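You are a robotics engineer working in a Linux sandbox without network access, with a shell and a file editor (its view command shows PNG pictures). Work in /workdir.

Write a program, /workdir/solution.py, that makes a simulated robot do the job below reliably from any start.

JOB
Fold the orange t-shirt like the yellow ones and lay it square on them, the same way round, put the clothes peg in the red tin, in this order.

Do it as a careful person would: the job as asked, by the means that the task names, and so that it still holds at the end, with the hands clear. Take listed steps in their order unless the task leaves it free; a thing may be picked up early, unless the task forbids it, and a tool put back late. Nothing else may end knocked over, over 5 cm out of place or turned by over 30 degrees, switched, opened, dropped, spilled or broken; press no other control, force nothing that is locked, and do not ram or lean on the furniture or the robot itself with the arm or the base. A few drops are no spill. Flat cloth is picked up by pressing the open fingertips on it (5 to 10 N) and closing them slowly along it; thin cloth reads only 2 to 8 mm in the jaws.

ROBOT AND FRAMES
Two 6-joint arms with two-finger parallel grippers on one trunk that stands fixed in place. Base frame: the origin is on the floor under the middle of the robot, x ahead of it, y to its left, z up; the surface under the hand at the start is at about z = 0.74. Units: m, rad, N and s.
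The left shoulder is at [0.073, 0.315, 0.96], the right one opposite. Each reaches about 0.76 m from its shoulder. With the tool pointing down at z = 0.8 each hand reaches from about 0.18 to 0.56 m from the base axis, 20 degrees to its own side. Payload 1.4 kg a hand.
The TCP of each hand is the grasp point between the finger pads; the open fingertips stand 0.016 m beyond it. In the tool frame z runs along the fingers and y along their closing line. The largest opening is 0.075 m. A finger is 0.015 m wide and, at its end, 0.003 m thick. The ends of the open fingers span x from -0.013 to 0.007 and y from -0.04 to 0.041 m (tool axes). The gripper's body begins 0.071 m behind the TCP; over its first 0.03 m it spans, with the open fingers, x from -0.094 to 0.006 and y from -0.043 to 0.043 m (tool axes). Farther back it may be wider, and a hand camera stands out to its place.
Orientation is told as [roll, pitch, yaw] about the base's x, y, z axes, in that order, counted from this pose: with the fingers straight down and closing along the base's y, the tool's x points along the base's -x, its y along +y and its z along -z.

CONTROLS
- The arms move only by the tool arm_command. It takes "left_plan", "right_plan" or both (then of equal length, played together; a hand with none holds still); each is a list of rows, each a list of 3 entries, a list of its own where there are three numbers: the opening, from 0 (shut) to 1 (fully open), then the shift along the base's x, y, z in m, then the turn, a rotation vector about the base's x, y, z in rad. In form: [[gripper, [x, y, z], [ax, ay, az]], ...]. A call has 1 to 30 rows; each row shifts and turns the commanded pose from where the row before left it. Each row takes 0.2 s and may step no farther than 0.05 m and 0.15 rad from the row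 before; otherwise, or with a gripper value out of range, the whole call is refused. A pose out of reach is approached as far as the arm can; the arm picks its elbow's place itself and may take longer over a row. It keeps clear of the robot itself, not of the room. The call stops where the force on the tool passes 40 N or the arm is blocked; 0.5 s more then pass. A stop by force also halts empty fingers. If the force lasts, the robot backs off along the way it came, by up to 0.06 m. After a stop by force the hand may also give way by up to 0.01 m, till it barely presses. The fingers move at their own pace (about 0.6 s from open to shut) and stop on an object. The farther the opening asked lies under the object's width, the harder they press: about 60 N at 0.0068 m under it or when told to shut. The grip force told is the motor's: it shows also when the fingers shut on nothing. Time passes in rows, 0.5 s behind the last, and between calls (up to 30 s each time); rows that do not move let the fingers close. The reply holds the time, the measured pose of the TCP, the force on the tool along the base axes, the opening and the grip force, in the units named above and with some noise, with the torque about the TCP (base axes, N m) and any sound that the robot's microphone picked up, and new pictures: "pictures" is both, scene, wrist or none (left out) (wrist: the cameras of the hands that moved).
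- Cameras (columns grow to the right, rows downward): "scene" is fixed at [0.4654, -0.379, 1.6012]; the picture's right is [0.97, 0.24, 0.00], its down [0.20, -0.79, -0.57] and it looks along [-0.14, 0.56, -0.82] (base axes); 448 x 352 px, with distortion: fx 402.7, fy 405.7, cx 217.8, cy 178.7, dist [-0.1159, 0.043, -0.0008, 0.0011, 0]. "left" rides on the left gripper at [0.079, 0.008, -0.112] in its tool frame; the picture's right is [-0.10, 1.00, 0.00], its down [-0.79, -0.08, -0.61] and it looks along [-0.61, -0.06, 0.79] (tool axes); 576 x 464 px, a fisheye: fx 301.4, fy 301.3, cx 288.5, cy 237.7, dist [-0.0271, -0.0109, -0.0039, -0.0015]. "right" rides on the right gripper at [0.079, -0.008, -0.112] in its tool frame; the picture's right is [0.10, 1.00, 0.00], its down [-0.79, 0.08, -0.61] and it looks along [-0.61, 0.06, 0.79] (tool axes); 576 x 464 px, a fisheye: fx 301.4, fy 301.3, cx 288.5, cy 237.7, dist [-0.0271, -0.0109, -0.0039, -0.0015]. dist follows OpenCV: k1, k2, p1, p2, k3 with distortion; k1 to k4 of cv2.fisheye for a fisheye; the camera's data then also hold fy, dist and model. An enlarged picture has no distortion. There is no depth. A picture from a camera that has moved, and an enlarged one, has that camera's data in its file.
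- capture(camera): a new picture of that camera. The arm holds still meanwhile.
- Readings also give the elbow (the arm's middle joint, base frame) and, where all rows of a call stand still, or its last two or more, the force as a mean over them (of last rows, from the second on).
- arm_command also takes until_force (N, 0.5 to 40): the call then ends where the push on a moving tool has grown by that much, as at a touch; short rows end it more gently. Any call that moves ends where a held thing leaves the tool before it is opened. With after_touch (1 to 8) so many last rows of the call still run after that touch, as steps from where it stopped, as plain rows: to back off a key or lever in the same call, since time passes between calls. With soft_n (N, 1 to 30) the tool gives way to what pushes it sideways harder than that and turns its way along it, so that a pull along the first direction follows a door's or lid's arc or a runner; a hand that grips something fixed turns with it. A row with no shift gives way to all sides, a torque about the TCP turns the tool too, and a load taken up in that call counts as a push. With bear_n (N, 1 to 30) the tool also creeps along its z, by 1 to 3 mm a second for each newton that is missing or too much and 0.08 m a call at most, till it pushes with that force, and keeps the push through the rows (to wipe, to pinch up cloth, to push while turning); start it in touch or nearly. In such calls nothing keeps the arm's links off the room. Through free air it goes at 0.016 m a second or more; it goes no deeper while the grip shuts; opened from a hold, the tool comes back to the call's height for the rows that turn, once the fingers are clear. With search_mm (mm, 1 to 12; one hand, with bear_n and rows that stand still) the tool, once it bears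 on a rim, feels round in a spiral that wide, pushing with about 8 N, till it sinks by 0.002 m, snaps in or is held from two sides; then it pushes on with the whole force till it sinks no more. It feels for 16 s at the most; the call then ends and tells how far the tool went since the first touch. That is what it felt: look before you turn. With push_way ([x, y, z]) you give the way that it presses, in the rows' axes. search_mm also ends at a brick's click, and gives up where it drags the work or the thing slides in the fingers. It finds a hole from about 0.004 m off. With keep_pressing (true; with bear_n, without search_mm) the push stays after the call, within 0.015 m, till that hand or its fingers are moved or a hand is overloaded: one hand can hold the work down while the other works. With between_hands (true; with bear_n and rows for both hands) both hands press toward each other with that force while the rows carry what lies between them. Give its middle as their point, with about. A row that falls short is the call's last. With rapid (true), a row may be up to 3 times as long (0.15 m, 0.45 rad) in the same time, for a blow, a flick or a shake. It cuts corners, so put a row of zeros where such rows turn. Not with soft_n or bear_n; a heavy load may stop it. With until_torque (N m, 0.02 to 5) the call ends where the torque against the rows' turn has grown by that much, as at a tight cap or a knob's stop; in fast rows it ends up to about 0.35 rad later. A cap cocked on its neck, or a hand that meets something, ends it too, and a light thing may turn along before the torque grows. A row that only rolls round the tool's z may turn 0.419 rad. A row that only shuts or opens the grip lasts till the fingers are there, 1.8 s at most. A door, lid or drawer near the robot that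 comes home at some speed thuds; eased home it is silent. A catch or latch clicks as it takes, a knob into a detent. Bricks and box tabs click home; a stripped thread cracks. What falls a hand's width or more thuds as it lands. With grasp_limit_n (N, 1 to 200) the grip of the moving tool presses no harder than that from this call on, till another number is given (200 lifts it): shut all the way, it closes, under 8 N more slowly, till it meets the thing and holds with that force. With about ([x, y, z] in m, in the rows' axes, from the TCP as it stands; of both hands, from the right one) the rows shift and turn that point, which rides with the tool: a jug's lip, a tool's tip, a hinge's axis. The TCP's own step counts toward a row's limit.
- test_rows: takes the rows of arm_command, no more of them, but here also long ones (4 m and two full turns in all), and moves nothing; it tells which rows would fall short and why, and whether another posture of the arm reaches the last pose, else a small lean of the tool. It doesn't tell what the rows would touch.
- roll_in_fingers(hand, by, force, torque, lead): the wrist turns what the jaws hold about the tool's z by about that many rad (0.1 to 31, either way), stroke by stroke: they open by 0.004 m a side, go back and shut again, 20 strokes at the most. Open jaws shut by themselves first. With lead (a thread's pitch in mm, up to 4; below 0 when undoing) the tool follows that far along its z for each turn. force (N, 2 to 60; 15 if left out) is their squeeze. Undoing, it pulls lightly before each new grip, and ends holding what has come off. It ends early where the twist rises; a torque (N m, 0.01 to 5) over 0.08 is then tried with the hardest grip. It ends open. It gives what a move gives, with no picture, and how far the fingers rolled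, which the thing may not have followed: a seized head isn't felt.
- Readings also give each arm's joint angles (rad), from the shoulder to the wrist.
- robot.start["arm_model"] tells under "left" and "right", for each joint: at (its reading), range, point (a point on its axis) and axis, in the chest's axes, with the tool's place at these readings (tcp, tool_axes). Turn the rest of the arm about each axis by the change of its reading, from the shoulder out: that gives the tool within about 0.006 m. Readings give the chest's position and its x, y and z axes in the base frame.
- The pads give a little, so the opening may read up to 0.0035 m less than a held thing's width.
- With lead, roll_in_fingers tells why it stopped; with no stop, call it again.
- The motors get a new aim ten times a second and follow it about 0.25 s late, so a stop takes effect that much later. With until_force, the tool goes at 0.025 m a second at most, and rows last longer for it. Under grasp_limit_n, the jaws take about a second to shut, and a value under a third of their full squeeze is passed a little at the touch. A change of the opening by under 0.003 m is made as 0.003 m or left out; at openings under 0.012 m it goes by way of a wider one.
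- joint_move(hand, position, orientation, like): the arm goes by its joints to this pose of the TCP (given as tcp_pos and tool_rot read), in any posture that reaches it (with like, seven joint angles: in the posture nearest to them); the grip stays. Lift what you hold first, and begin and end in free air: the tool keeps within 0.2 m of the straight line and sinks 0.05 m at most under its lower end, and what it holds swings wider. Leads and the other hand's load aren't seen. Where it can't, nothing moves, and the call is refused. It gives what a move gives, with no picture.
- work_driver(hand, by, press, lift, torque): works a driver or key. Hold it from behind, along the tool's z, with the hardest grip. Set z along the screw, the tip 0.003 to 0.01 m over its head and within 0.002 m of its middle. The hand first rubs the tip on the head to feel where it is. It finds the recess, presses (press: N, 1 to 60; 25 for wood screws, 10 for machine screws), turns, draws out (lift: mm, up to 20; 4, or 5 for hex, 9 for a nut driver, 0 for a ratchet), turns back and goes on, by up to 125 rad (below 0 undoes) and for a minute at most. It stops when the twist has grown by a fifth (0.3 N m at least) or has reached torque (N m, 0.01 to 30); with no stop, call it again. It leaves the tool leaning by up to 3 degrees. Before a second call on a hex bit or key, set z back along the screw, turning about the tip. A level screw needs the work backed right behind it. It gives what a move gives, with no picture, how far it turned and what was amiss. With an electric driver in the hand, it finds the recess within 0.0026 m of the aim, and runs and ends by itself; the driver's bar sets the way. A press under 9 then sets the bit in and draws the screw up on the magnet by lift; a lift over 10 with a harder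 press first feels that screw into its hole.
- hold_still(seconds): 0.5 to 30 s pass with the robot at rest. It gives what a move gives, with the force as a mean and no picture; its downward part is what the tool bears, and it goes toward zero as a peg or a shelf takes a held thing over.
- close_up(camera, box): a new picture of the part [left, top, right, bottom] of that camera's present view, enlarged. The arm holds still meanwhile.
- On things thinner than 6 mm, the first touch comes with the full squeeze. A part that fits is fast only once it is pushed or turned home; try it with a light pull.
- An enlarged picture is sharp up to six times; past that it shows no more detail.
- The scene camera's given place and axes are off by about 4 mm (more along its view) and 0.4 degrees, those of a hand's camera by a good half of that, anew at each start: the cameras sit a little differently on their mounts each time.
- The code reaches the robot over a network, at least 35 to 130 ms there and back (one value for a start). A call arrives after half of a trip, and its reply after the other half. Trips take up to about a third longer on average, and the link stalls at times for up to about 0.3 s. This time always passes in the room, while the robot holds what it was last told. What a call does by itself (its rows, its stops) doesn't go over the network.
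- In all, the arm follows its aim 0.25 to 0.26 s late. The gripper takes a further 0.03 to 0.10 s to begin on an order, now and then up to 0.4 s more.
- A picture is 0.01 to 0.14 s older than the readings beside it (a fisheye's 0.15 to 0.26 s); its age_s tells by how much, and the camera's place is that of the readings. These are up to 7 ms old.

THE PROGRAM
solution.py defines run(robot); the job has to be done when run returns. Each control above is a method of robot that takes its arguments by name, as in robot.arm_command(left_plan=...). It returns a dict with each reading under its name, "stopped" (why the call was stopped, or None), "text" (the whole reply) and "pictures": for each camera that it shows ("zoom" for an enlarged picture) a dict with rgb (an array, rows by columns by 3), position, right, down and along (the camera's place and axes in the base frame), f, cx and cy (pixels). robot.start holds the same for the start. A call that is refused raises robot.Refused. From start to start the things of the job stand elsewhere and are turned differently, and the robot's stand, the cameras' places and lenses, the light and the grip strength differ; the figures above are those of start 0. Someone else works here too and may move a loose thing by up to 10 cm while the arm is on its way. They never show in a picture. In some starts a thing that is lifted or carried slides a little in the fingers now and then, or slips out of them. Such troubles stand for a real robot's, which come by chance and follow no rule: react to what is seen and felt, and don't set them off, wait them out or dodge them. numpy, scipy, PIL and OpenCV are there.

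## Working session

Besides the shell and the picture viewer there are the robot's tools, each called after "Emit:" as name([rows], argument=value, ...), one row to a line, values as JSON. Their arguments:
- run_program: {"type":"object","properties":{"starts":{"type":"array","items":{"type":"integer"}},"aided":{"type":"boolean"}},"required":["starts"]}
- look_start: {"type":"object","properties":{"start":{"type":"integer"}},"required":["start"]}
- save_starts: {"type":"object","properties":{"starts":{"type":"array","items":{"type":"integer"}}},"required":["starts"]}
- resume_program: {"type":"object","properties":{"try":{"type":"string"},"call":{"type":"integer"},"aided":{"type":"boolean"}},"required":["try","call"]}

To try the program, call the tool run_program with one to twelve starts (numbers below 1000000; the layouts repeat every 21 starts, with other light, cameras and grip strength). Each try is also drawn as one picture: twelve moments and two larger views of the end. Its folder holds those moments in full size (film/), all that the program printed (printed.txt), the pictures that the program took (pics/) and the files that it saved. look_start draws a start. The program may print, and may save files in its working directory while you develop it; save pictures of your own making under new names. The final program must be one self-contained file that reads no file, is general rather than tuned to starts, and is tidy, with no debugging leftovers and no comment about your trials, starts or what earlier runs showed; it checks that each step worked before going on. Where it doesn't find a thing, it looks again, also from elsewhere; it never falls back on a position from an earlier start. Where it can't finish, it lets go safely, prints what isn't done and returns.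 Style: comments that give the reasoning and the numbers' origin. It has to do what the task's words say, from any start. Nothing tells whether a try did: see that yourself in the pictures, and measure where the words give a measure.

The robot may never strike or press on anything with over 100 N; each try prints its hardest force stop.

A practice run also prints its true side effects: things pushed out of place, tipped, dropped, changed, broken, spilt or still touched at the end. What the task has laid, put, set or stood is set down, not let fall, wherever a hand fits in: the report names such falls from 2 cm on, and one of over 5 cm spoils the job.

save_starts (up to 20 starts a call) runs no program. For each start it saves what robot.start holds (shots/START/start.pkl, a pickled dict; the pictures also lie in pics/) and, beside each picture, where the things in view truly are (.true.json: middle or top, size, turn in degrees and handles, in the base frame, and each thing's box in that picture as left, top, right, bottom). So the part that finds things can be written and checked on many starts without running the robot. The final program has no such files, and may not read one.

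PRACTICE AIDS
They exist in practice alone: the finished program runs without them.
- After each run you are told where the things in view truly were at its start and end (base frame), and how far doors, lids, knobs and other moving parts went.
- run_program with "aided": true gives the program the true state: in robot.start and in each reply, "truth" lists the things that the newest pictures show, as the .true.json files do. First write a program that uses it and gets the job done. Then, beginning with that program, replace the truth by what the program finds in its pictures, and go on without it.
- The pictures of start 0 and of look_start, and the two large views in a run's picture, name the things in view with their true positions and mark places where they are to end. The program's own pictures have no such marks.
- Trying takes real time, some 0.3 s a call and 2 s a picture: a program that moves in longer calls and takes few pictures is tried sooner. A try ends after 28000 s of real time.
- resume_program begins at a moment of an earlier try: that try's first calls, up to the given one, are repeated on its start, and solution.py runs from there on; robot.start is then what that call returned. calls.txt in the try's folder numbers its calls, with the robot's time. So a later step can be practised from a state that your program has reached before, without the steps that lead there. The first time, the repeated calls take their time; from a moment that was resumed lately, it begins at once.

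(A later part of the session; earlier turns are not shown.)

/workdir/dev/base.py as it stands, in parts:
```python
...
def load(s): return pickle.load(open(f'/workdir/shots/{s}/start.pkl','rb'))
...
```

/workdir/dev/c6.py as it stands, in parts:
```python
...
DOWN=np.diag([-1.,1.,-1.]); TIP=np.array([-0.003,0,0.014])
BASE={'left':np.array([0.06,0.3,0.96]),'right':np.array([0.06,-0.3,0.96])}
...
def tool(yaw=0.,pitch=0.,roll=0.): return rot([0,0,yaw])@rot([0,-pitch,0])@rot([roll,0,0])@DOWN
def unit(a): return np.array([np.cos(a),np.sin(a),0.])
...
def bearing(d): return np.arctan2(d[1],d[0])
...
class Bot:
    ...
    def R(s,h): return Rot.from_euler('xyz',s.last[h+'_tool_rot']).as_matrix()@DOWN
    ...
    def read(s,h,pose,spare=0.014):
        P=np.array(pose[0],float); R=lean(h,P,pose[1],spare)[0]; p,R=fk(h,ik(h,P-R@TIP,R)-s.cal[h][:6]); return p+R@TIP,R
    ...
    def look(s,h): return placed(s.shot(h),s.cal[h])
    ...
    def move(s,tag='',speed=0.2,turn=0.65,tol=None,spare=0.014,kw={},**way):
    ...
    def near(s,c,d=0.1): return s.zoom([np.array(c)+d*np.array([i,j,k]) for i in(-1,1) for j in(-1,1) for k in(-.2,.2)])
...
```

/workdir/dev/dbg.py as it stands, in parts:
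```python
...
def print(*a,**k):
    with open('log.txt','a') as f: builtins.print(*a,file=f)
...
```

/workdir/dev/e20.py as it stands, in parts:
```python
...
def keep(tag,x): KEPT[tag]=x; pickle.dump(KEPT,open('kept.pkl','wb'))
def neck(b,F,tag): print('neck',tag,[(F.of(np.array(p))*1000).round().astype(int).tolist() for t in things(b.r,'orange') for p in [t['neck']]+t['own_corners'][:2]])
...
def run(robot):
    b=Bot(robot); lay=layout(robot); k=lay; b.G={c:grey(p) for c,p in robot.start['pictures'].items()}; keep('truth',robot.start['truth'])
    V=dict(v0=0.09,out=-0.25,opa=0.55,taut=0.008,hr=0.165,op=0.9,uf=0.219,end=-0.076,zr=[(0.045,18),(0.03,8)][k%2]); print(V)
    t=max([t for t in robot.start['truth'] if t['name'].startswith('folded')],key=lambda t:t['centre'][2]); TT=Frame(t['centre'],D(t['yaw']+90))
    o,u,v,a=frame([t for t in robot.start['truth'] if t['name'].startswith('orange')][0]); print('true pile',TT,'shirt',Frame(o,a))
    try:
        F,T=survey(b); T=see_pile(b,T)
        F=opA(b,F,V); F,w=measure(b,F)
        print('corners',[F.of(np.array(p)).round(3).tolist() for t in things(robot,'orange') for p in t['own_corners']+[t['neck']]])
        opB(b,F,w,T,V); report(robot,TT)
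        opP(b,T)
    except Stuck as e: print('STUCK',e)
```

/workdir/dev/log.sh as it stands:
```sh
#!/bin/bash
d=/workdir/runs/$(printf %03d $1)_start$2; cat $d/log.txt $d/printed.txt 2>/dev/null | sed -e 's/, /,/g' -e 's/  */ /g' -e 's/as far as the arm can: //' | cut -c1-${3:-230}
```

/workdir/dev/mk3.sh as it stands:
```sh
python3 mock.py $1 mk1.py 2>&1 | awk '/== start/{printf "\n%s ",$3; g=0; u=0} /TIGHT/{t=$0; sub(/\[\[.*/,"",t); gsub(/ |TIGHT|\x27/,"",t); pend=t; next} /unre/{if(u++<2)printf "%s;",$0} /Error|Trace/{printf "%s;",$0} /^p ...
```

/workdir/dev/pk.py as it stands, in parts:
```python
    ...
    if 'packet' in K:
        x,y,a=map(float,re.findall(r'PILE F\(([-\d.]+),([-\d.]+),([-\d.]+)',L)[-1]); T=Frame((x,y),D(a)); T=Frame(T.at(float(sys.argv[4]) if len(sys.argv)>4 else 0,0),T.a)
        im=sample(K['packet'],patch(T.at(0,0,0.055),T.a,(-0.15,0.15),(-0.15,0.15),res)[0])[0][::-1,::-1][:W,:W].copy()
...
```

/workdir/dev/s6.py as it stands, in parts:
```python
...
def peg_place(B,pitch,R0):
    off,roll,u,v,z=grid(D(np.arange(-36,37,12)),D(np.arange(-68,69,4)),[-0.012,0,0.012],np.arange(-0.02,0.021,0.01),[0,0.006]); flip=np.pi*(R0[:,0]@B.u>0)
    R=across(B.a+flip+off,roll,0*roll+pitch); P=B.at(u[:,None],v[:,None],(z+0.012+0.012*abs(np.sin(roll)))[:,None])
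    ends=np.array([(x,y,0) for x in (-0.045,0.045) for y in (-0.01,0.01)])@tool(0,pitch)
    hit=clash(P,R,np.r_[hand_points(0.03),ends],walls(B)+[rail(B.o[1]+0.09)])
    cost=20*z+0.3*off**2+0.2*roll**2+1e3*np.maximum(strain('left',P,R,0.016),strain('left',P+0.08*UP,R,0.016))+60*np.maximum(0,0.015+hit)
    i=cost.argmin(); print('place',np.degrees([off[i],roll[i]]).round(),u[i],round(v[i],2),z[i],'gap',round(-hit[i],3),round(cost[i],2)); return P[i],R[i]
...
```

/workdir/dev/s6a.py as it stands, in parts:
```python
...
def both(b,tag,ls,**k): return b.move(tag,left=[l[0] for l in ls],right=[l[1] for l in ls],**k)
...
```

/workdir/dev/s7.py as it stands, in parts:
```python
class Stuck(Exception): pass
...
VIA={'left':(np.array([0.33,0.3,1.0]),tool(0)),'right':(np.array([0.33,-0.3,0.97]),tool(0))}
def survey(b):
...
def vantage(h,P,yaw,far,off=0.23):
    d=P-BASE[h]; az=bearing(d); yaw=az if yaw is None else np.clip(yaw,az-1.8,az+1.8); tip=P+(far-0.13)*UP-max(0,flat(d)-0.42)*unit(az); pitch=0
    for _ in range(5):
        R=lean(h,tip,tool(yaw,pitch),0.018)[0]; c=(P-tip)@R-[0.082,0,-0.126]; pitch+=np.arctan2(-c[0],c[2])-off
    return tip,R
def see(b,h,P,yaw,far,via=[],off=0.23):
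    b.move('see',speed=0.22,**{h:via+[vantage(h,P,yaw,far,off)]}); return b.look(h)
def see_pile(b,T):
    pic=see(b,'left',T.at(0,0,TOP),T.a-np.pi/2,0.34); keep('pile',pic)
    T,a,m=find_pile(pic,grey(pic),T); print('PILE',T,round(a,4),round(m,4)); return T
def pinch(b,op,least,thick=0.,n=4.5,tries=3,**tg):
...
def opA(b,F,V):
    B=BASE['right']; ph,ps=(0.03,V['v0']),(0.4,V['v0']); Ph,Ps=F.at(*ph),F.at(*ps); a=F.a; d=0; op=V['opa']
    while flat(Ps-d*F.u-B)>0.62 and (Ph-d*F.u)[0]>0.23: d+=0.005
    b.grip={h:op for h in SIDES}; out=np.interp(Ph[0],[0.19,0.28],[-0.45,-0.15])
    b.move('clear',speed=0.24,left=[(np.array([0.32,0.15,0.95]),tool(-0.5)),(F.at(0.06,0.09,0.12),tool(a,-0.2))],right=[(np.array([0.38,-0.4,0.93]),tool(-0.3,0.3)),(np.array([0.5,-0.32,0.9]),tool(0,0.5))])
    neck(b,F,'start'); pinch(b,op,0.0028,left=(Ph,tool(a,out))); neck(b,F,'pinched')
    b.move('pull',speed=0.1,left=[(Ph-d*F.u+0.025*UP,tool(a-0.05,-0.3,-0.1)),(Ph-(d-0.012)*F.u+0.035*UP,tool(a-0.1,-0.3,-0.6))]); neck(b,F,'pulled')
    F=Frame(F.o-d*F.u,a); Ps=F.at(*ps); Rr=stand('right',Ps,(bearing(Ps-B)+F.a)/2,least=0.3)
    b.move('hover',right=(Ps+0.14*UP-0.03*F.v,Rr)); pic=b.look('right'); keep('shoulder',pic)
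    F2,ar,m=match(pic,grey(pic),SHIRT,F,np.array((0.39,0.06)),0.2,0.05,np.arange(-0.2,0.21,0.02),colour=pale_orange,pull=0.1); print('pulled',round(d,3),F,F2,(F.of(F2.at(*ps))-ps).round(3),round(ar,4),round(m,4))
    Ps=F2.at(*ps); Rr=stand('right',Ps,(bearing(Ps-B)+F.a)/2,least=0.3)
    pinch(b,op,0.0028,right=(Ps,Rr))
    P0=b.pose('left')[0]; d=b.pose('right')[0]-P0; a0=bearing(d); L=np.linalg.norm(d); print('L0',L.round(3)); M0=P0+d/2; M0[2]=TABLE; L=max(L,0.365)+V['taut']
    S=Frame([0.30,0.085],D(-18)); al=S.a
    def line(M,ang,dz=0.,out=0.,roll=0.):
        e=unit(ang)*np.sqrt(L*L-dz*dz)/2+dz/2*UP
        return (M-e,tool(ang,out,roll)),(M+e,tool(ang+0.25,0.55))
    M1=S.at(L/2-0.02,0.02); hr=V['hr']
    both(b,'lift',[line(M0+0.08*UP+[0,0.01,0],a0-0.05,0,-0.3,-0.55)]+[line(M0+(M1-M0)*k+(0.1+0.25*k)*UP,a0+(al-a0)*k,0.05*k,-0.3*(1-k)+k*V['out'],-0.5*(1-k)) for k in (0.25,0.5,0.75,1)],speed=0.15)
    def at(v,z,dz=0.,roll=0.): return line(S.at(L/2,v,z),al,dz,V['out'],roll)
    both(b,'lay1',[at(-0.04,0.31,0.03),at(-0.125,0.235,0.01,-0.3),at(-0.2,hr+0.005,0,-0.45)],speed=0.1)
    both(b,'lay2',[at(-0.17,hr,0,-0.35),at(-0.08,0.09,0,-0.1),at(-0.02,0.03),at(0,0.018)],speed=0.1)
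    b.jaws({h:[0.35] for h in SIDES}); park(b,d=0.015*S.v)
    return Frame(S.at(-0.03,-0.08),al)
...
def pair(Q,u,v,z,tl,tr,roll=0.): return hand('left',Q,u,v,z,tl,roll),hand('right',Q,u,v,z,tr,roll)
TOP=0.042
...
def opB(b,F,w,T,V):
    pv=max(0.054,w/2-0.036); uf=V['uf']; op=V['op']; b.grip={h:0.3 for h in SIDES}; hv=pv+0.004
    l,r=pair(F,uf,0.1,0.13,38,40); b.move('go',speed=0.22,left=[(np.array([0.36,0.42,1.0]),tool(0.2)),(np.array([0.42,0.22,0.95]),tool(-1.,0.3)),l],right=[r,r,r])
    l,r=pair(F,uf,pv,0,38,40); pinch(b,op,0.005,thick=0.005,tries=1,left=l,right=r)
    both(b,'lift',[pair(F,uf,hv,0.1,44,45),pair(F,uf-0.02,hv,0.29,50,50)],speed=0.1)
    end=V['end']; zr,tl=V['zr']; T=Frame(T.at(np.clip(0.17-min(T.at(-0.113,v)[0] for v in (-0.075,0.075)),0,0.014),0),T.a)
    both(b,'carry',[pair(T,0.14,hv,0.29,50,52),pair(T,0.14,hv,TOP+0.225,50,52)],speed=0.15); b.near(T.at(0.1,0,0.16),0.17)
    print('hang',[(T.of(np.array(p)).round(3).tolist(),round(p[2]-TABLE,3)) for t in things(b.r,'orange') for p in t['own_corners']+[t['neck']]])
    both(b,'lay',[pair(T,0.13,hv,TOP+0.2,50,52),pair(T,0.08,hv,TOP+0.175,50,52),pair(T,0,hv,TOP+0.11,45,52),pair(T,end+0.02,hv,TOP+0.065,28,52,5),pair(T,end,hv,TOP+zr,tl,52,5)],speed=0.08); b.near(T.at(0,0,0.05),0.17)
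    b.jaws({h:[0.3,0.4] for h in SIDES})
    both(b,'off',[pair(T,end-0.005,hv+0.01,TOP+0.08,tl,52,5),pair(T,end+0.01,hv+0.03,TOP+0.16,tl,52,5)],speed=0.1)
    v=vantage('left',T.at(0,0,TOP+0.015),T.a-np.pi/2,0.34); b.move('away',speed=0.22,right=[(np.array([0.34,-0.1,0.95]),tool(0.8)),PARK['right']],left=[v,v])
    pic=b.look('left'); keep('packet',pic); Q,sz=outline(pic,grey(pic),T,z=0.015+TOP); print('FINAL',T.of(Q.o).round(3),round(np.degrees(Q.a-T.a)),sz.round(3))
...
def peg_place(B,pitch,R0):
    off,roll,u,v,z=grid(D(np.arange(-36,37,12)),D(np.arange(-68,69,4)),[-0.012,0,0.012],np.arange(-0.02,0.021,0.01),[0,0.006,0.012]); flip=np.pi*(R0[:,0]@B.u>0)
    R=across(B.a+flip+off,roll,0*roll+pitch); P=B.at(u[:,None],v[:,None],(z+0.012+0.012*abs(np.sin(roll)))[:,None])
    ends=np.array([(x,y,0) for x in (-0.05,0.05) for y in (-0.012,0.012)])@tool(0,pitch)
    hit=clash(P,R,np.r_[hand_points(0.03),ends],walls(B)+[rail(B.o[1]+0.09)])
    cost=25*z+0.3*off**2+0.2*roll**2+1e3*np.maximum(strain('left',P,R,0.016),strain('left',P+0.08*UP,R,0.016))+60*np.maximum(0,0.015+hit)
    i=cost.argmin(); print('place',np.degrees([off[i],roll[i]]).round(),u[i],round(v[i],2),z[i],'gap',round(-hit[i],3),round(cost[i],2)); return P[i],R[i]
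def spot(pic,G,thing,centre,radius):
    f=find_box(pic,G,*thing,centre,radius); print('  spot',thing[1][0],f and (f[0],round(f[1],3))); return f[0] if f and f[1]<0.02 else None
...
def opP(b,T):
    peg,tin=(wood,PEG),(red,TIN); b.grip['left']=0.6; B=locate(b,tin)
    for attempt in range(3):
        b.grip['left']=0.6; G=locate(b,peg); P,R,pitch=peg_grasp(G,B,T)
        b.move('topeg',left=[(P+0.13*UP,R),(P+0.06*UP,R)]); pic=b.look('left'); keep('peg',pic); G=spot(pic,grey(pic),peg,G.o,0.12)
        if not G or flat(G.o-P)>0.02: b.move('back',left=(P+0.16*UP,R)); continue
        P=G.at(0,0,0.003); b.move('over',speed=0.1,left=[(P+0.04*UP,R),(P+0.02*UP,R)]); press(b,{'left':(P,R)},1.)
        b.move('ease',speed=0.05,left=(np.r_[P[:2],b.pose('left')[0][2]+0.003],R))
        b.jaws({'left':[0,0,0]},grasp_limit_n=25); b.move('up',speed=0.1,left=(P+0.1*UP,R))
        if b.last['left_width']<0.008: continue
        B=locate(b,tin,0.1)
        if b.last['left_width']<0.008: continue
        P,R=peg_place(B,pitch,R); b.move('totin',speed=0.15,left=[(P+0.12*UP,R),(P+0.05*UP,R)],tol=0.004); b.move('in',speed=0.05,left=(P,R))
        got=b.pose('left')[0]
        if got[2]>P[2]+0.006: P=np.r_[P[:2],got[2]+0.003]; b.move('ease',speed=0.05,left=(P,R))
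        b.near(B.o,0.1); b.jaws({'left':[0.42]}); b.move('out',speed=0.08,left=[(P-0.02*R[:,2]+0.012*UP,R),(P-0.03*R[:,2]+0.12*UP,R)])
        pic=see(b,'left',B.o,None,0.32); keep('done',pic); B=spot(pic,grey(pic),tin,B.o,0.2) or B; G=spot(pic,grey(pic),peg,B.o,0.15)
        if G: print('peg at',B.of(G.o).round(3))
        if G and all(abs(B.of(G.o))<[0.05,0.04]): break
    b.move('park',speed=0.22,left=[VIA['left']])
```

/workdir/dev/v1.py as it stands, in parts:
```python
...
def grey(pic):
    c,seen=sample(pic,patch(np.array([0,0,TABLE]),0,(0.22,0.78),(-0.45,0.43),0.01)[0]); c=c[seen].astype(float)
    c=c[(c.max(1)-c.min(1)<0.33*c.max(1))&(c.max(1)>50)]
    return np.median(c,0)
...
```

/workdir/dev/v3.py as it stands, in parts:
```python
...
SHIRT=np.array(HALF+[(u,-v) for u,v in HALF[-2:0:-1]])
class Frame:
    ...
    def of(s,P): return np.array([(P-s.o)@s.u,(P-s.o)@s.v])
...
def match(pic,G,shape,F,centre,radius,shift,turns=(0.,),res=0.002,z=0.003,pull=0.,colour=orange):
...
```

View /workdir/dev/o.png

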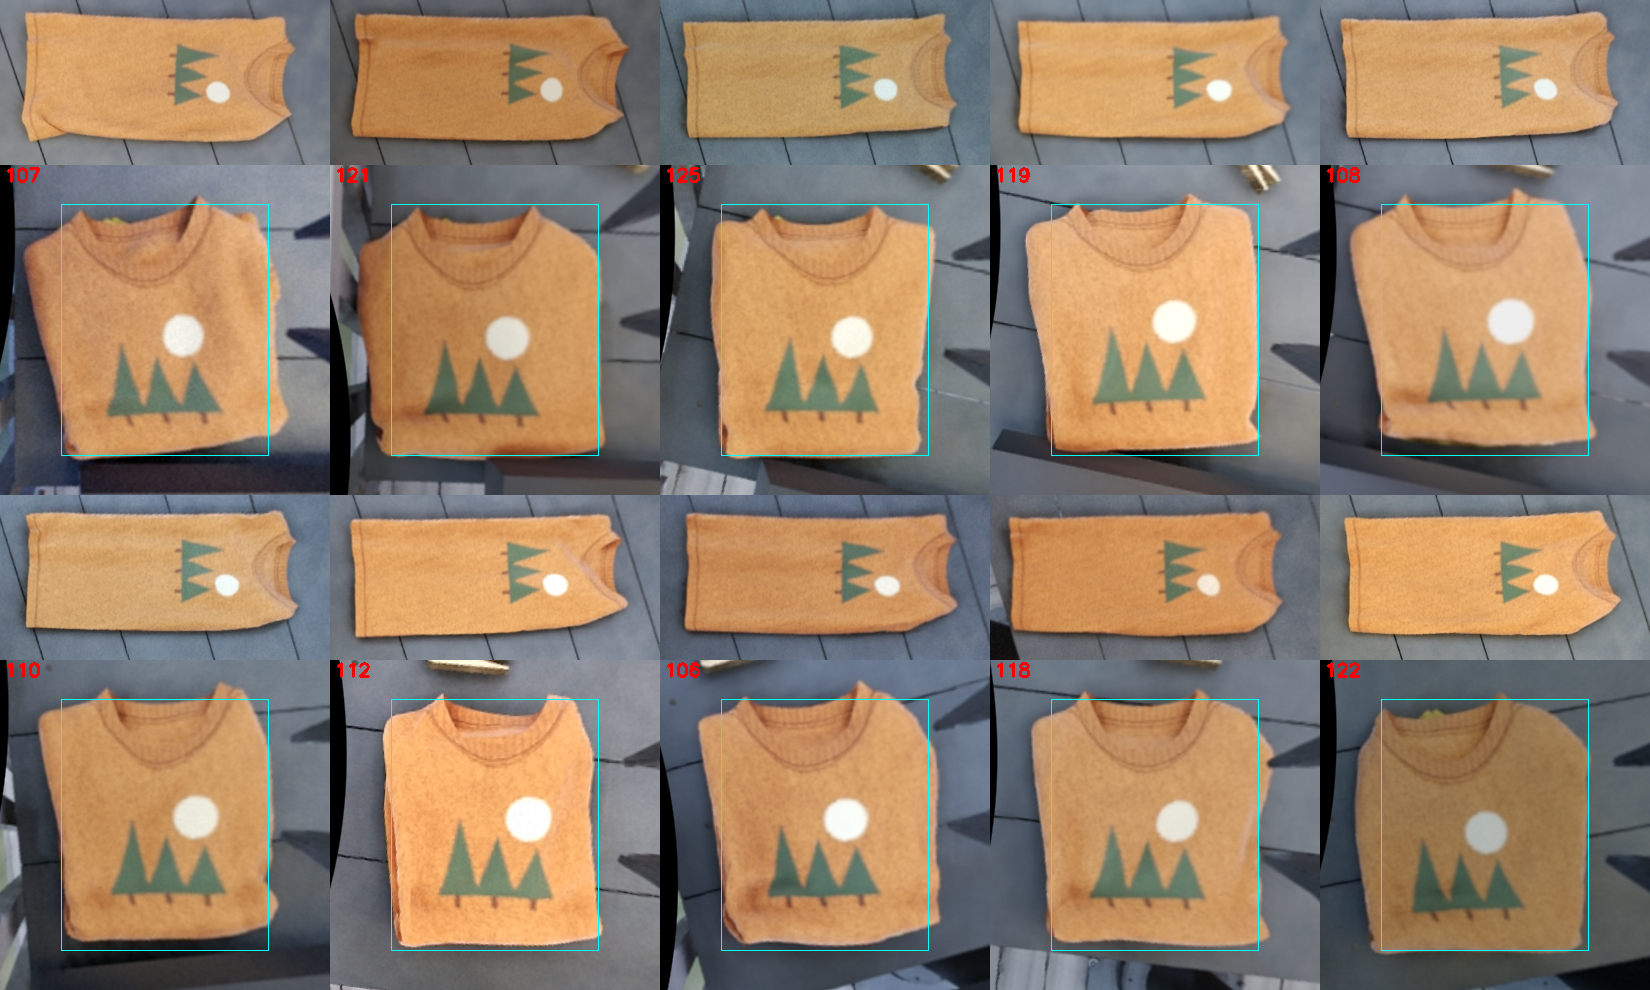

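```bash
cd /workdir/dev && S="107 121 125 119 108 110 112 106 118 122"; for s in $S; do echo "s$s $(./log.sh 25 $s 150 | grep -E '^corners' | sed 's/.*\],\[/neck [/') $(./log.sh 25 $s | grep -E '^STRIP' | sed 's/width.*//') $(./log.sh 25 $s | grep -E 'spot 0.08|peg at|^place' | sed 's/np.float64//g; s/F([^)]*),//; s/spot 0.084//; s/place.*gap/P/' | tr '\n' ' ' | tr -d '()' | cut -c1-150)"; done; for s in 125 110; do ./log.sh 25 $s 150 | grep -B2 -A2 'stopped' | cut -c1-150| head -12; done; python3 -c "
import cv2,numpy as np,glob,pickle
ims=[]
for s in (107,112,106,118,122,121,125,119,110,108):
    K=pickle.load(open(f'/workdir/runs/025_start{s}/kept.pkl','rb')); ims.append(cv2.resize(K['done']['rgb'][0:200,160:410,::-1],(325,260)))
cv2.imwrite('o.png',np.vstack([np.hstack(ims[:5]),np.hstack(ims[5:])]))"
```

```text
s107 neck [0.437,0.001]] STRIP right [-0.087 -0.1 ] left [0.116 0.102]    0.016   0.012   0.011 P 0.002 0.99   None   0.029   None   0.074   None   None 
s121 neck [0.424,-0.004]] STRIP right [-0.092 -0.097] left [0.112 0.107]    0.011   0.01   0.007 P 0.005 0.68   0.072   0.012   0.078   0.011   0.004 P 0.011 0.27   0.072   0.01   0.072   0.01   0.006 P 0.013 0.27   0.074 
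s125 neck [0.432,0.024]] STRIP right [-0.095 -0.078] left [0.099 0.106]    0.01   0.002   0.012 P 0.011 0.27   0.058   0.017   0.034   0.022   0.004   0.015   0.051   0.015   0.011 P 0.012 0.21   0.066 
s119 neck [0.427,0.029]] STRIP right [-0.088 -0.093] left [0.102 0.1 ]    0.003   0.008   0.003 P 0.007 0.73   0.072   0.012   0.055   0.082   0.074   None   0.018   None   0.011   0.07   0.083   0.064   None   0.007   0.0
s108 neck [0.434,0.021]] STRIP right [-0.096 -0.082] left [0.101 0.11 ]    0.003   0.001   0.001 P 0.014 0.24   0.015 peg at [-0.01 -0.034] 
s110 neck [0.439,0.008]] STRIP right [-0.083 -0.088] left [0.106 0.104]    0.003   0.01   0.002 P 0.01 0.48   None   0.004   0.036   0.012   0.033   0.005   0.022   0.013   0.014 
s112 neck [0.438,0.0]] STRIP right [-0.1 -0.08] left [0.094 0.102]    0.008   0.014   0.005 P 0.002 0.96   0.073   0.013   0.029   0.043   0.052   None   0.047 
s106 neck [0.431,0.016]] STRIP right [-0.091 -0.091] left [0.105 0.097]    0.011   0.016   0.013 P 0.005 0.89   None   0.009   0.053   0.057   0.029   None   0.052 
s118 neck [0.428,0.021]] STRIP right [-0.09 -0.096] left [0.098 0.107]    0.006   0.008   0.001 P 0.002 0.99   None   0.031   0.042   None   0.086   None 
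s122 neck [0.431,0.014]] STRIP right [-0.094 -0.096] left [0.097 0.106]    0.013   0.01   0.008 P 0.003 0.92   None   0.052   None   None   None   0.083 
 81.2 up r [577,73,772] r=[2,-39,24] Fz=-2.1 w=3.4 e=[2,-3,-5] [0,0,0] 
L0 0.353
 85.6 lift l [293,112,1068] r=[-12,-16,-18] Fz=-0.1 w=3.1 e=[4,-3,3] [-1,0,-1] stopped in row 16 (right hand): the arm was blocked; the commanded pose
 85.6 lift r [631,25,1126] r=[47,-62,-35] Fz=-0.2 w=3.4 e=[-4,5,-13] [-1,2,1] stopped in row 16 (right hand): the arm was blocked; the commanded pose 
 89.6 lay1 l [243,-101,907] r=[-24,14,-17] Fz=-0.9 w=3.1 e=[2,0,-3] [0,0,0] 
 89.6 lay1 r [601,-197,916] r=[2,-34,-1] Fz=0.2 w=3.1 e=[-4,0,-9] [0,2,1] 
--
 unreachable left [0.818 0.32 0.874] 0.0
 unreachable left [0.807 0.321 0.807] 0.0
199.7 topeg l [798,320,871] r=[89,-50,-61] Fz=-0.3 w=45.5 e=[-9,-1,63] [1,-4,5] stopped in row 12 (left hand): the force on the tool passed its limit 
 spot 0.084 (F(0.920,0.397,23.7),np.float64(0.015))
 unreachable left [0.821 0.319 0.903] 0.0
 86.1 up r [578,-69,766] r=[0,-23,14] Fz=-2.1 w=2.9 e=[-3,-2,-4] [-1,1,0] 
L0 0.35
 90.8 lift l [302,105,1071] r=[-14,-18,-17] Fz=0.2 w=2.9 e=[8,-5,5] [-1,-1,-1] stopped in row 18 (right hand): the arm was blocked; the commanded pose
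 90.8 lift r [637,17,1124] r=[51,-59,-44] Fz=-1.6 w=2.7 e=[-2,5,-15] [-1,2,1] stopped in row 18 (right hand): the arm was blocked; the commanded pose 
 94.9 lay1 l [247,-106,911] r=[-26,13,-16] Fz=0.1 w=2.9 e=[1,1,-2] [0,0,1] 
 94.9 lay1 r [602,-206,913] r=[2,-34,-6] Fz=-0.1 w=2.7 e=[-6,0,-10] [0,2,1] 
--
 spot 0.084 (F(0.489,0.462,180.0),np.float64(0.013))
grasp [ 6. 12. 10.] 0.11
234.8 topeg l [492,438,853] r=[9,-12,3] Fz=6.3 w=45.0 e=[1,-30,47] [-3,0,-2] stopped in row 8 (left hand): the force on the tool passed its limit at 4
 spot 0.084 (F(0.481,0.475,33.0),np.float64(0.014))
238.0 over l [487,437,831] r=[9,-13,3] Fz=20.5 w=43.9 e=[3,-44,65] [-3,-1,-3] 
```

View /workdir/dev/o.png

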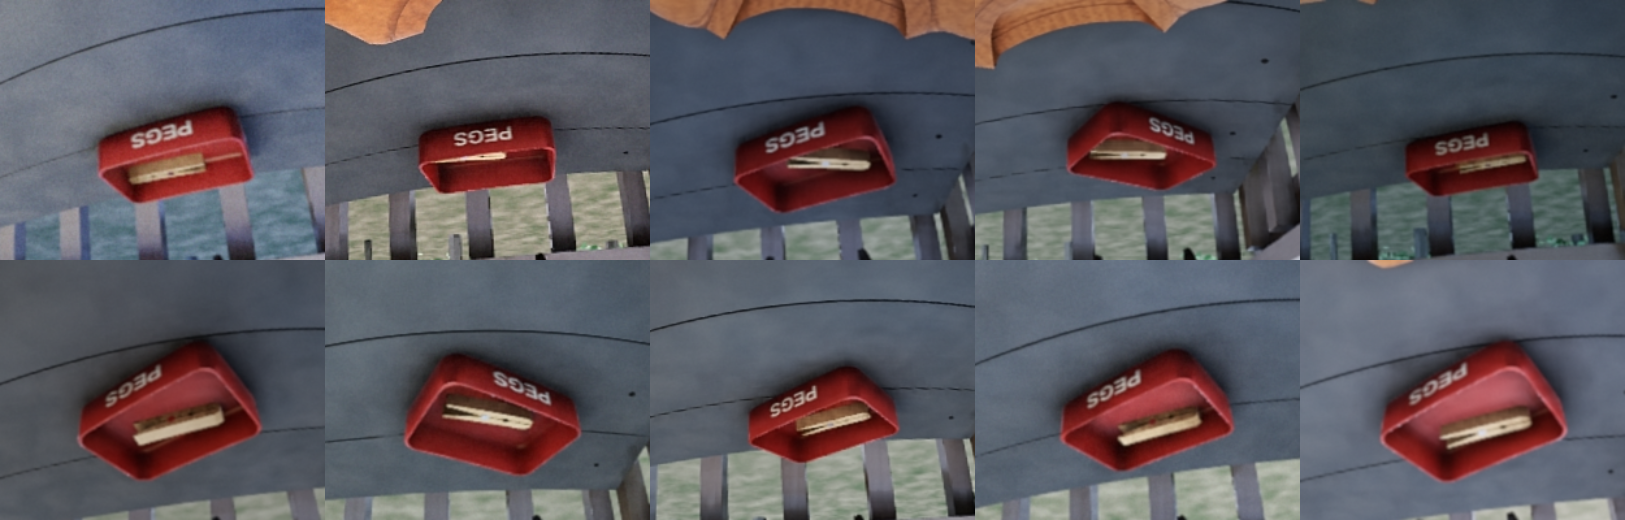

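```bash
cd /workdir/dev && S="107 121 125 119 108 110 112 106 118 122"; for s in $S; do echo "s$s $(./log.sh 25 $s | sed -n '/^STRIP/,/off r/p' | grep -E ' (press|carry|lay) ' | sed 's/ *[0-9.]* \([a-z]\)[a-z]* \(.\) .*e=\(\[[^]]*\]\).*/\1\2\3/' | tr '\n' ' ') $(./log.sh 25 $s | sed -n '/^STRIP/,/off r/p' | grep -E ' (press|jaws) ' | head -4 | sed 's/.* . \[\([^]]*\)\] r=.*/\1/' | tr ',\n' '  ' | awk '{print "slide l",$7-$1,$8-$2,"r",$10-$4,$11-$5}')"; done; ./log.sh 25 108 | grep -E '^(hang|TRUE|true|PILE)'
```

```text
s107 pl[0,1,0] pr[3,-1,3] cl[4,-1,-2] cr[-6,3,-6] ll[-5,-4,2] lr[4,0,9]  slide l -1 1 r 0 1
s121 pl[-1,0,3] pr[1,-1,0] cl[-4,-6,3] cr[-2,1,1] ll[3,0,-1] lr[3,5,7]  slide l 1 -1 r 0 1
s125 pl[1,0,3] pr[-1,-1,1] cl[-2,-6,-2] cr[-7,0,-9] ll[3,-3,0] lr[3,6,10]  slide l 1 -1 r 1 -1
s119 pl[0,0,2] pr[-1,0,2] cl[1,-2,-1] cr[-3,2,4] ll[1,-2,4] lr[4,2,-1]  slide l 1 0 r 0 0
s108 pl[-1,1,0] pr[0,-1,2] cl[0,-1,3] cr[0,1,-2] ll[0,-4,1] lr[2,1,5]  slide l 0 -1 r -1 1
s110 pl[-1,1,0] pr[1,0,3] cl[2,-4,2] cr[-2,5,3] ll[-4,-5,1] lr[8,0,3]  slide l -1 0 r -1 2
s112 pl[-2,1,2] pr[1,-1,2] cl[2,0,2] cr[1,5,2] ll[4,-4,0] lr[3,1,4]  slide l -1 0 r 0 0
s106 pl[-3,2,1] pr[0,0,1] cl[-1,1,-2] cr[-1,1,-1] ll[0,-6,2] lr[4,1,7]  slide l 1 -2 r 0 1
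s118 pl[0,1,4] pr[1,-2,1] cl[-4,-2,-1] cr[-10,3,-7] ll[8,-5,2] lr[5,2,8]  slide l 1 -2 r 0 1
s122 pl[1,1,0] pr[-1,-1,2] cl[-3,-2,-2] cr[-2,3,6] ll[-3,-5,4] lr[3,2,0]  slide l -1 0 r -1 1
true pile F(0.292,0.279,11.0) shirt F(0.178,-0.191,0.9)
PILE F(0.292,0.278,10.9) 0.035 0.0017
hang [([0.128,0.08],0.068),([0.106,0.003],0.076),([0.11,0.023],0.114),([0.151,-0.012],0.131),([0.151,0.048],0.071)]
TRUE box [[91,120],[-95,90],[-94,-95],[115,-66]] own [[94,91],[56,-19],[49,10],[54,-14],[112,22]]
```

```bash
cd /workdir/dev && cat > hg.py <<'E'
import sys,re,numpy as np
from c6 import *
for f in ('v1','v3'): exec(open(f+'.py').read())
for s in sys.argv[2].split(','):
    L=open(f'/workdir/runs/{int(sys.argv[1]):03d}_start{s}/log.txt').read().replace('np.float64','')
    fr=lambda k:[Frame((float(x),float(y)),D(float(a))) for x,y,a in re.findall(k+r' F\(([-\d.]+),([-\d.]+),([-\d.]+)',L)][-1]
    try: T,TT=fr('PILE'),fr('true pile'); h=eval(re.findall(r'hang (.*)',L)[0]); own=eval(re.findall(r'own (.*)',L)[0])
    except IndexError: print(s,'-'); continue
    o=[]
    for hh in 'lr':
        p,r=re.findall(r'carry %s (\[.*?\]) r=(\[.*?\])'%hh,L)[0]; R=Rot.from_euler('xyz',eval(r),degrees=True).as_matrix()@DOWN; z=R[:,2]; y=R[:,1]
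        o+=[round(np.degrees(np.arctan2(abs(z@T.v),-z[2]))),round(np.degrees(np.arcsin(z@T.u))),round(np.degrees(np.arcsin(y[2]))),round(np.degrees(np.arcsin(y@T.v)))]
    print(s,'T-TT',(TT.of(T.o)*1e3).round().astype(int),round(np.degrees(T.a-TT.a),1),'hang hem v',[round(x[0][1]*1e3) for x in h[:2]],'z',[round(x[1]*1e3) for x in h[:2]],'neck',round(h[4][0][1]*1e3),round(h[4][1]*1e3),o,'end hem',own[:2],'neck',own[4],re.findall(r'FINAL (.*)',L)[0].replace('  ',' '))
E
python3 hg.py 25 107,121,125,119,108,110,112,106,118,122 | sed 's/, /,/g; s/  */ /g'
```

```text
107 T-TT [-12 6] -0.4 hang hem v [33,-42] z [68,54] neck 4 84 [51,32,16,27,71,7,-8,4] end hem [[89,83],[104,-67]] neck [101,23] [-0.014 0.005] 8 [0.215 0.213]
121 T-TT [5 2] -0.3 hang hem v [28,-31] z [83,71] neck -3 81 [54,39,12,37,86,14,-19,12] end hem [[70,64],[57,-35]] neck [99,18] [-0.008 0.011] 2 [0.219 0.216]
125 T-TT [ 3 -1] -1.1 hang hem v [53,17] z [79,69] neck 29 74 [51,28,10,26,97,29,-19,29] end hem [[68,33],[79,-4]] neck [98,6] [-0.009 0.004] 0 [0.218 0.196]
119 T-TT [ 7 -7] -0.7 hang hem v [49,1] z [80,78] neck 24 70 [49,17,9,14,71,13,-17,7] end hem [[76,36],[89,-16]] neck [112,20] [-0.008 0.007] 4 [0.219 0.199]
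108 T-TT [ 0 -1] -0.1 hang hem v [80,3] z [68,76] neck 48 71 [51,16,15,8,66,11,-13,6] end hem [[94,91],[56,-19]] neck [112,22] [0.001 0.009] 5 [0.223 0.203]
110 T-TT [-9 3] -1.9 hang hem v [32,-9] z [82,77] neck -6 79 [51,30,12,27,60,7,-5,5] end hem [[93,59],[97,-29]] neck [111,-1] [-0.008 0.003] 5 [0.22 0.199]
112 T-TT [-8 5] 0.9 hang hem v [33,-22] z [79,83] neck 3 72 [53,20,19,10,77,14,-12,11] end hem [[76,43],[83,-15]] neck [103,-1] [-0.001 0.005] 3 [0.218 0.187]
106 T-TT [5 1] -1.2 hang hem v [63,-47] z [68,62] neck 20 71 [54,38,14,36,64,0,-3,-2] end hem [[89,75],[83,-54]] neck [109,20] [0.004 0. ] 6 [0.223 0.204]
118 T-TT [ 7 -5] 0.2 hang hem v [42,7] z [78,81] neck 14 67 [53,16,17,7,71,11,-16,6] end hem [[67,34],[67,-14]] neck [111,13] [0.002 0.003] 0 [0.22 0.206]
122 T-TT [0 2] 0.1 hang hem v [13,-25] z [80,87] neck 27 81 [52,29,13,25,62,3,-6,1] end hem [[82,39],[76,-27]] neck [97,40] [-0.005 0.011] 1 [0.222 0.205]
```

```bash
cd /workdir/dev && cat > pw.py <<'E'
import re,glob,sys
o={'l':[],'r':[]}
for d in sorted(sum([glob.glob(f'/workdir/runs/0{r}_start*') for r in sys.argv[1].split(',')],[])):
    L=open(d+'/log.txt').read().split('L0')[0]
    for h in 'lr':
        P=re.findall(r'([\d.]+) press %s \[.*?(\d+)\] r=\[(.*?), (.*?),.*?Fz=([-\d.]+)'%h,L); J=re.findall(r'([\d.]+) jaws %s .*?Fz=([-\d.]+) w=([\d.]+)(.*)'%h,L); U=re.findall(r' up %s .*?w=([\d.]+)'%h,L)
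        if P and U: o[h].append((float(U[0]),float(P[0][4]),float(J[0][1]),int(P[0][2]),int(P[0][3]),round(float(J[0][0])-float(P[0][0]),1),d.split('_start')[1],'S' if 'stopped' in J[0][3] else ''))
for h in o:
    print(h,'w Fpress Fjaws roll pitch dur'); print(' | '.join(' '.join(map(str,x)) for x in sorted(o[h])))
E
python3 pw.py 21,24,25
```

```text
l w Fpress Fjaws roll pitch dur
1.9 8.3 9.5 -3 26 3.2 12  | 2.6 8.5 10.1 1 30 8.6 20  | 2.6 11.2 8.3 -6 31 4.4 5  | 2.7 6.4 9.7 -5 22 8.9 107  | 2.7 8.5 11.0 0 17 7.6 121  | 2.7 8.6 9.2 0 24 7.6 16  | 2.8 5.4 7.9 1 9 8.7 106  | 2.8 6.2 9.3 -6 31 7.5 2  | 2.8 8.7 9.0 0 14 7.6 11  | 2.9 6.1 8.9 0 10 7.7 118  | 2.9 7.7 9.8 -2 14 7.6 112  | 2.9 7.8 9.3 -1 9 9.1 13  | 2.9 10.4 9.9 -3 32 3.6 12  | 2.9 11.6 10.1 -2 22 7.6 110  | 3.0 6.6 9.8 0 8 3.4 122  | 3.0 6.6 10.5 -1 12 3.0 19  | 3.0 7.4 8.9 -2 30 4.6 5  | 3.0 7.6 9.2 -1 33 3.8 3  | 3.0 8.9 9.1 -2 19 4.3 4  | 3.1 5.2 8.8 -2 21 5.6 7  | 3.1 5.8 8.1 -3 31 3.0 2  | 3.1 7.8 10.5 4 33 6.6 14  | 3.1 7.9 9.6 -1 21 4.5 7  | 3.1 8.1 9.8 1 21 4.4 125  | 3.1 9.2 10.2 0 13 7.6 1  | 3.2 6.0 6.5 0 9 3.2 17  | 3.2 6.4 8.8 0 24 3.0 108  | 3.2 8.3 9.1 1 29 4.1 16  | 3.2 10.7 11.2 1 11 8.7 13  | 3.4 8.8 11.0 3 27 7.6 14  | 3.8 9.9 11.2 0 33 8.8 20  | 4.1 7.7 8.8 1 9 7.8 1  | 4.2 8.0 8.9 2 34 8.8 3  | 4.7 9.8 10.3 2 19 8.7 119 
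r w Fpress Fjaws roll pitch dur
0.0 0.4 0.9 3 -22 2.8 3  | 0.0 0.9 1.1 2 -28 2.6 14  | 2.6 12.0 10.9 4 -24 3.8 5  | 2.8 6.6 9.4 1 -30 4.4 7  | 2.8 9.4 10.0 5 -34 3.1 7  | 2.9 7.4 11.0 0 -22 4.4 110  | 2.9 8.9 8.9 2 -32 3.2 112  | 2.9 9.3 8.8 2 -35 3.0 13  | 2.9 10.9 10.3 1 -25 8.8 14  | 2.9 11.9 10.8 4 -39 7.9 1  | 3.0 9.1 7.9 0 -21 3.8 5  | 3.0 10.4 12.8 -1 -31 7.6 17  | 3.1 7.2 10.2 -1 -14 3.3 12  | 3.1 8.2 9.0 3 -30 3.0 2  | 3.1 9.5 10.1 5 -30 3.4 2  | 3.2 7.0 7.2 3 -38 3.4 13  | 3.2 7.4 9.1 -2 -32 4.4 122  | 3.2 7.6 9.3 1 -31 8.2 121  | 3.2 8.9 9.2 2 -34 4.3 1  | 3.2 9.3 11.1 2 -34 4.4 16  | 3.2 10.7 8.9 1 -25 7.5 119  | 3.2 11.0 8.6 1 -39 2.8 118  | 3.3 7.8 8.7 2 -33 4.4 19  | 3.4 7.5 8.9 0 -19 7.6 3  | 3.4 8.6 9.8 2 -31 3.0 16  | 3.4 9.0 10.3 3 -39 4.4 125  | 3.5 8.2 10.9 0 -19 4.4 108  | 3.5 8.6 8.6 7 -41 8.8 20  | 3.8 9.7 11.9 1 -17 3.9 12  | 3.8 10.4 9.5 3 -35 9.5 20  | 4.0 8.0 8.5 1 -37 7.6 106  | 4.2 10.1 9.3 3 -30 8.9 107  | 4.3 8.2 8.3 1 -34 7.6 4  | 4.7 8.3 8.2 3 -30 9.0 11 
```

```bash
cd /workdir/dev && python3 - <<'E'
s=open('s7.py').read()
s=s.replace("0.0028","0.00245")
s=s.replace("    neck(b,F,'start'); pinch(","""    pic=b.look('left'); keep('hem',pic); F1,ar,m=match(pic,grey(pic),SHIRT,F,np.array((0.03,0.05)),0.25,0.03,np.arange(-0.06,0.061,0.01),colour=pale_orange,pull=0.1); print('hem look',(F.of(F1.at(*ph))-ph).round(3),round(np.degrees(F1.a-F.a),1),round(ar,4),round(m,4)); Ph=F1.at(*ph)
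    pinch(""").replace("; neck(b,F,'pinched')","").replace("; neck(b,F,'pulled')","")
s=s.replace("uf=V['uf']; op=V['op'];","need=max(0,0.174-V['x']+0.113*np.cos(T.a)+0.085*abs(np.sin(T.a))); short=min(0.35*need,0.007); print('need',round(need,3)); uf=V['uf']+short; op=V['op'];")
a=s.index("    end=V['end']; zr"); b=s.index("    both(b,'carry'"); s=s[:a]+"""    end=V['end']+short; zr,tl=V['zr']; T0=T; T=Frame(T.at(min(0.5*need,0.011),0),T.a-np.sign(T.a)*min(1.8*need,0.04,abs(T.a))); T1=Frame(T.at(0,-0.011),T.a); T2=Frame(T.at(0,-0.006),T.a-0.015); T=Frame(T.at(0,-0.001),T.a-0.035)
"""+s[b:]
s=s.replace("[pair(T,0.14,hv,0.29,50,52),pair(T,0.14,hv,TOP+0.225,50,52)]","[pair(T1,0.14,hv,0.29,50,52),pair(T1,0.14,hv,TOP+0.225,50,52)]").replace("[pair(T,0.13,hv,TOP+0.2,50,52),pair(T,0.08,hv,TOP+0.175,50,52),pair(T,0,hv","[pair(T1,0.13,hv,TOP+0.2,50,52),pair(T1,0.08,hv,TOP+0.175,50,52),pair(T2,0,hv")
s=s.replace("    v=vantage('left',T.at(0,0,TOP+0.015)","    T=T0; v=vantage('left',T.at(0,0,TOP+0.015)")
s=s.replace("[0,0.006,0.012])","[0,0.006])").replace("got[2]+0.003]; b.move('ease'","got[2]+0.002]; b.move('ease'")
a=s.index("        pic=see(b,'left',B.o,None,0.32); keep('done'"); b=s.index("    b.move('park',speed=0.22,left=[VIA['left']])"); s=s[:a]+"""        az=bearing(B.o-BASE['left']); b.move('check',left=(np.r_[(B.o-0.1*unit(az))[:2],0.92],tool(az+np.sign(-R[1,0])*1.5,-0.1))); pic=b.look('left'); keep('done',pic); print('done',spot(pic,grey(pic),tin,B.o,0.2)); b.near(B.o,0.1); break
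"""+s[b:]
open('s7.py','w').write(s)
e=open('e20.py').read().replace("v0=0.09,","v0=0.087,").replace("hr=0.165","hr=0.155").replace("zr=[(0.045,18),(0.03,8)][k%2]","zr=(0.04,15)").replace("F,T=survey(b); T=see_pile(b,T)","F,T0=survey(b); T=see_pile(b,T0); V['x']=(T.o[0]+T0.o[0]-0.007)/2")
open('e20.py','w').write(e)
E
./mk.sh c6.py dbg.py v1.py v3.py v7.py v5.py s6a.py s7.py e20.py; bash mk3.sh 2,3,7,12,13,14,16,17,18,20 | cut -c1-330
```

```text
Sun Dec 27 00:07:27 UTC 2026

2 
3 
7 
12 
13 
14 
16 
17 
18 
20 
```

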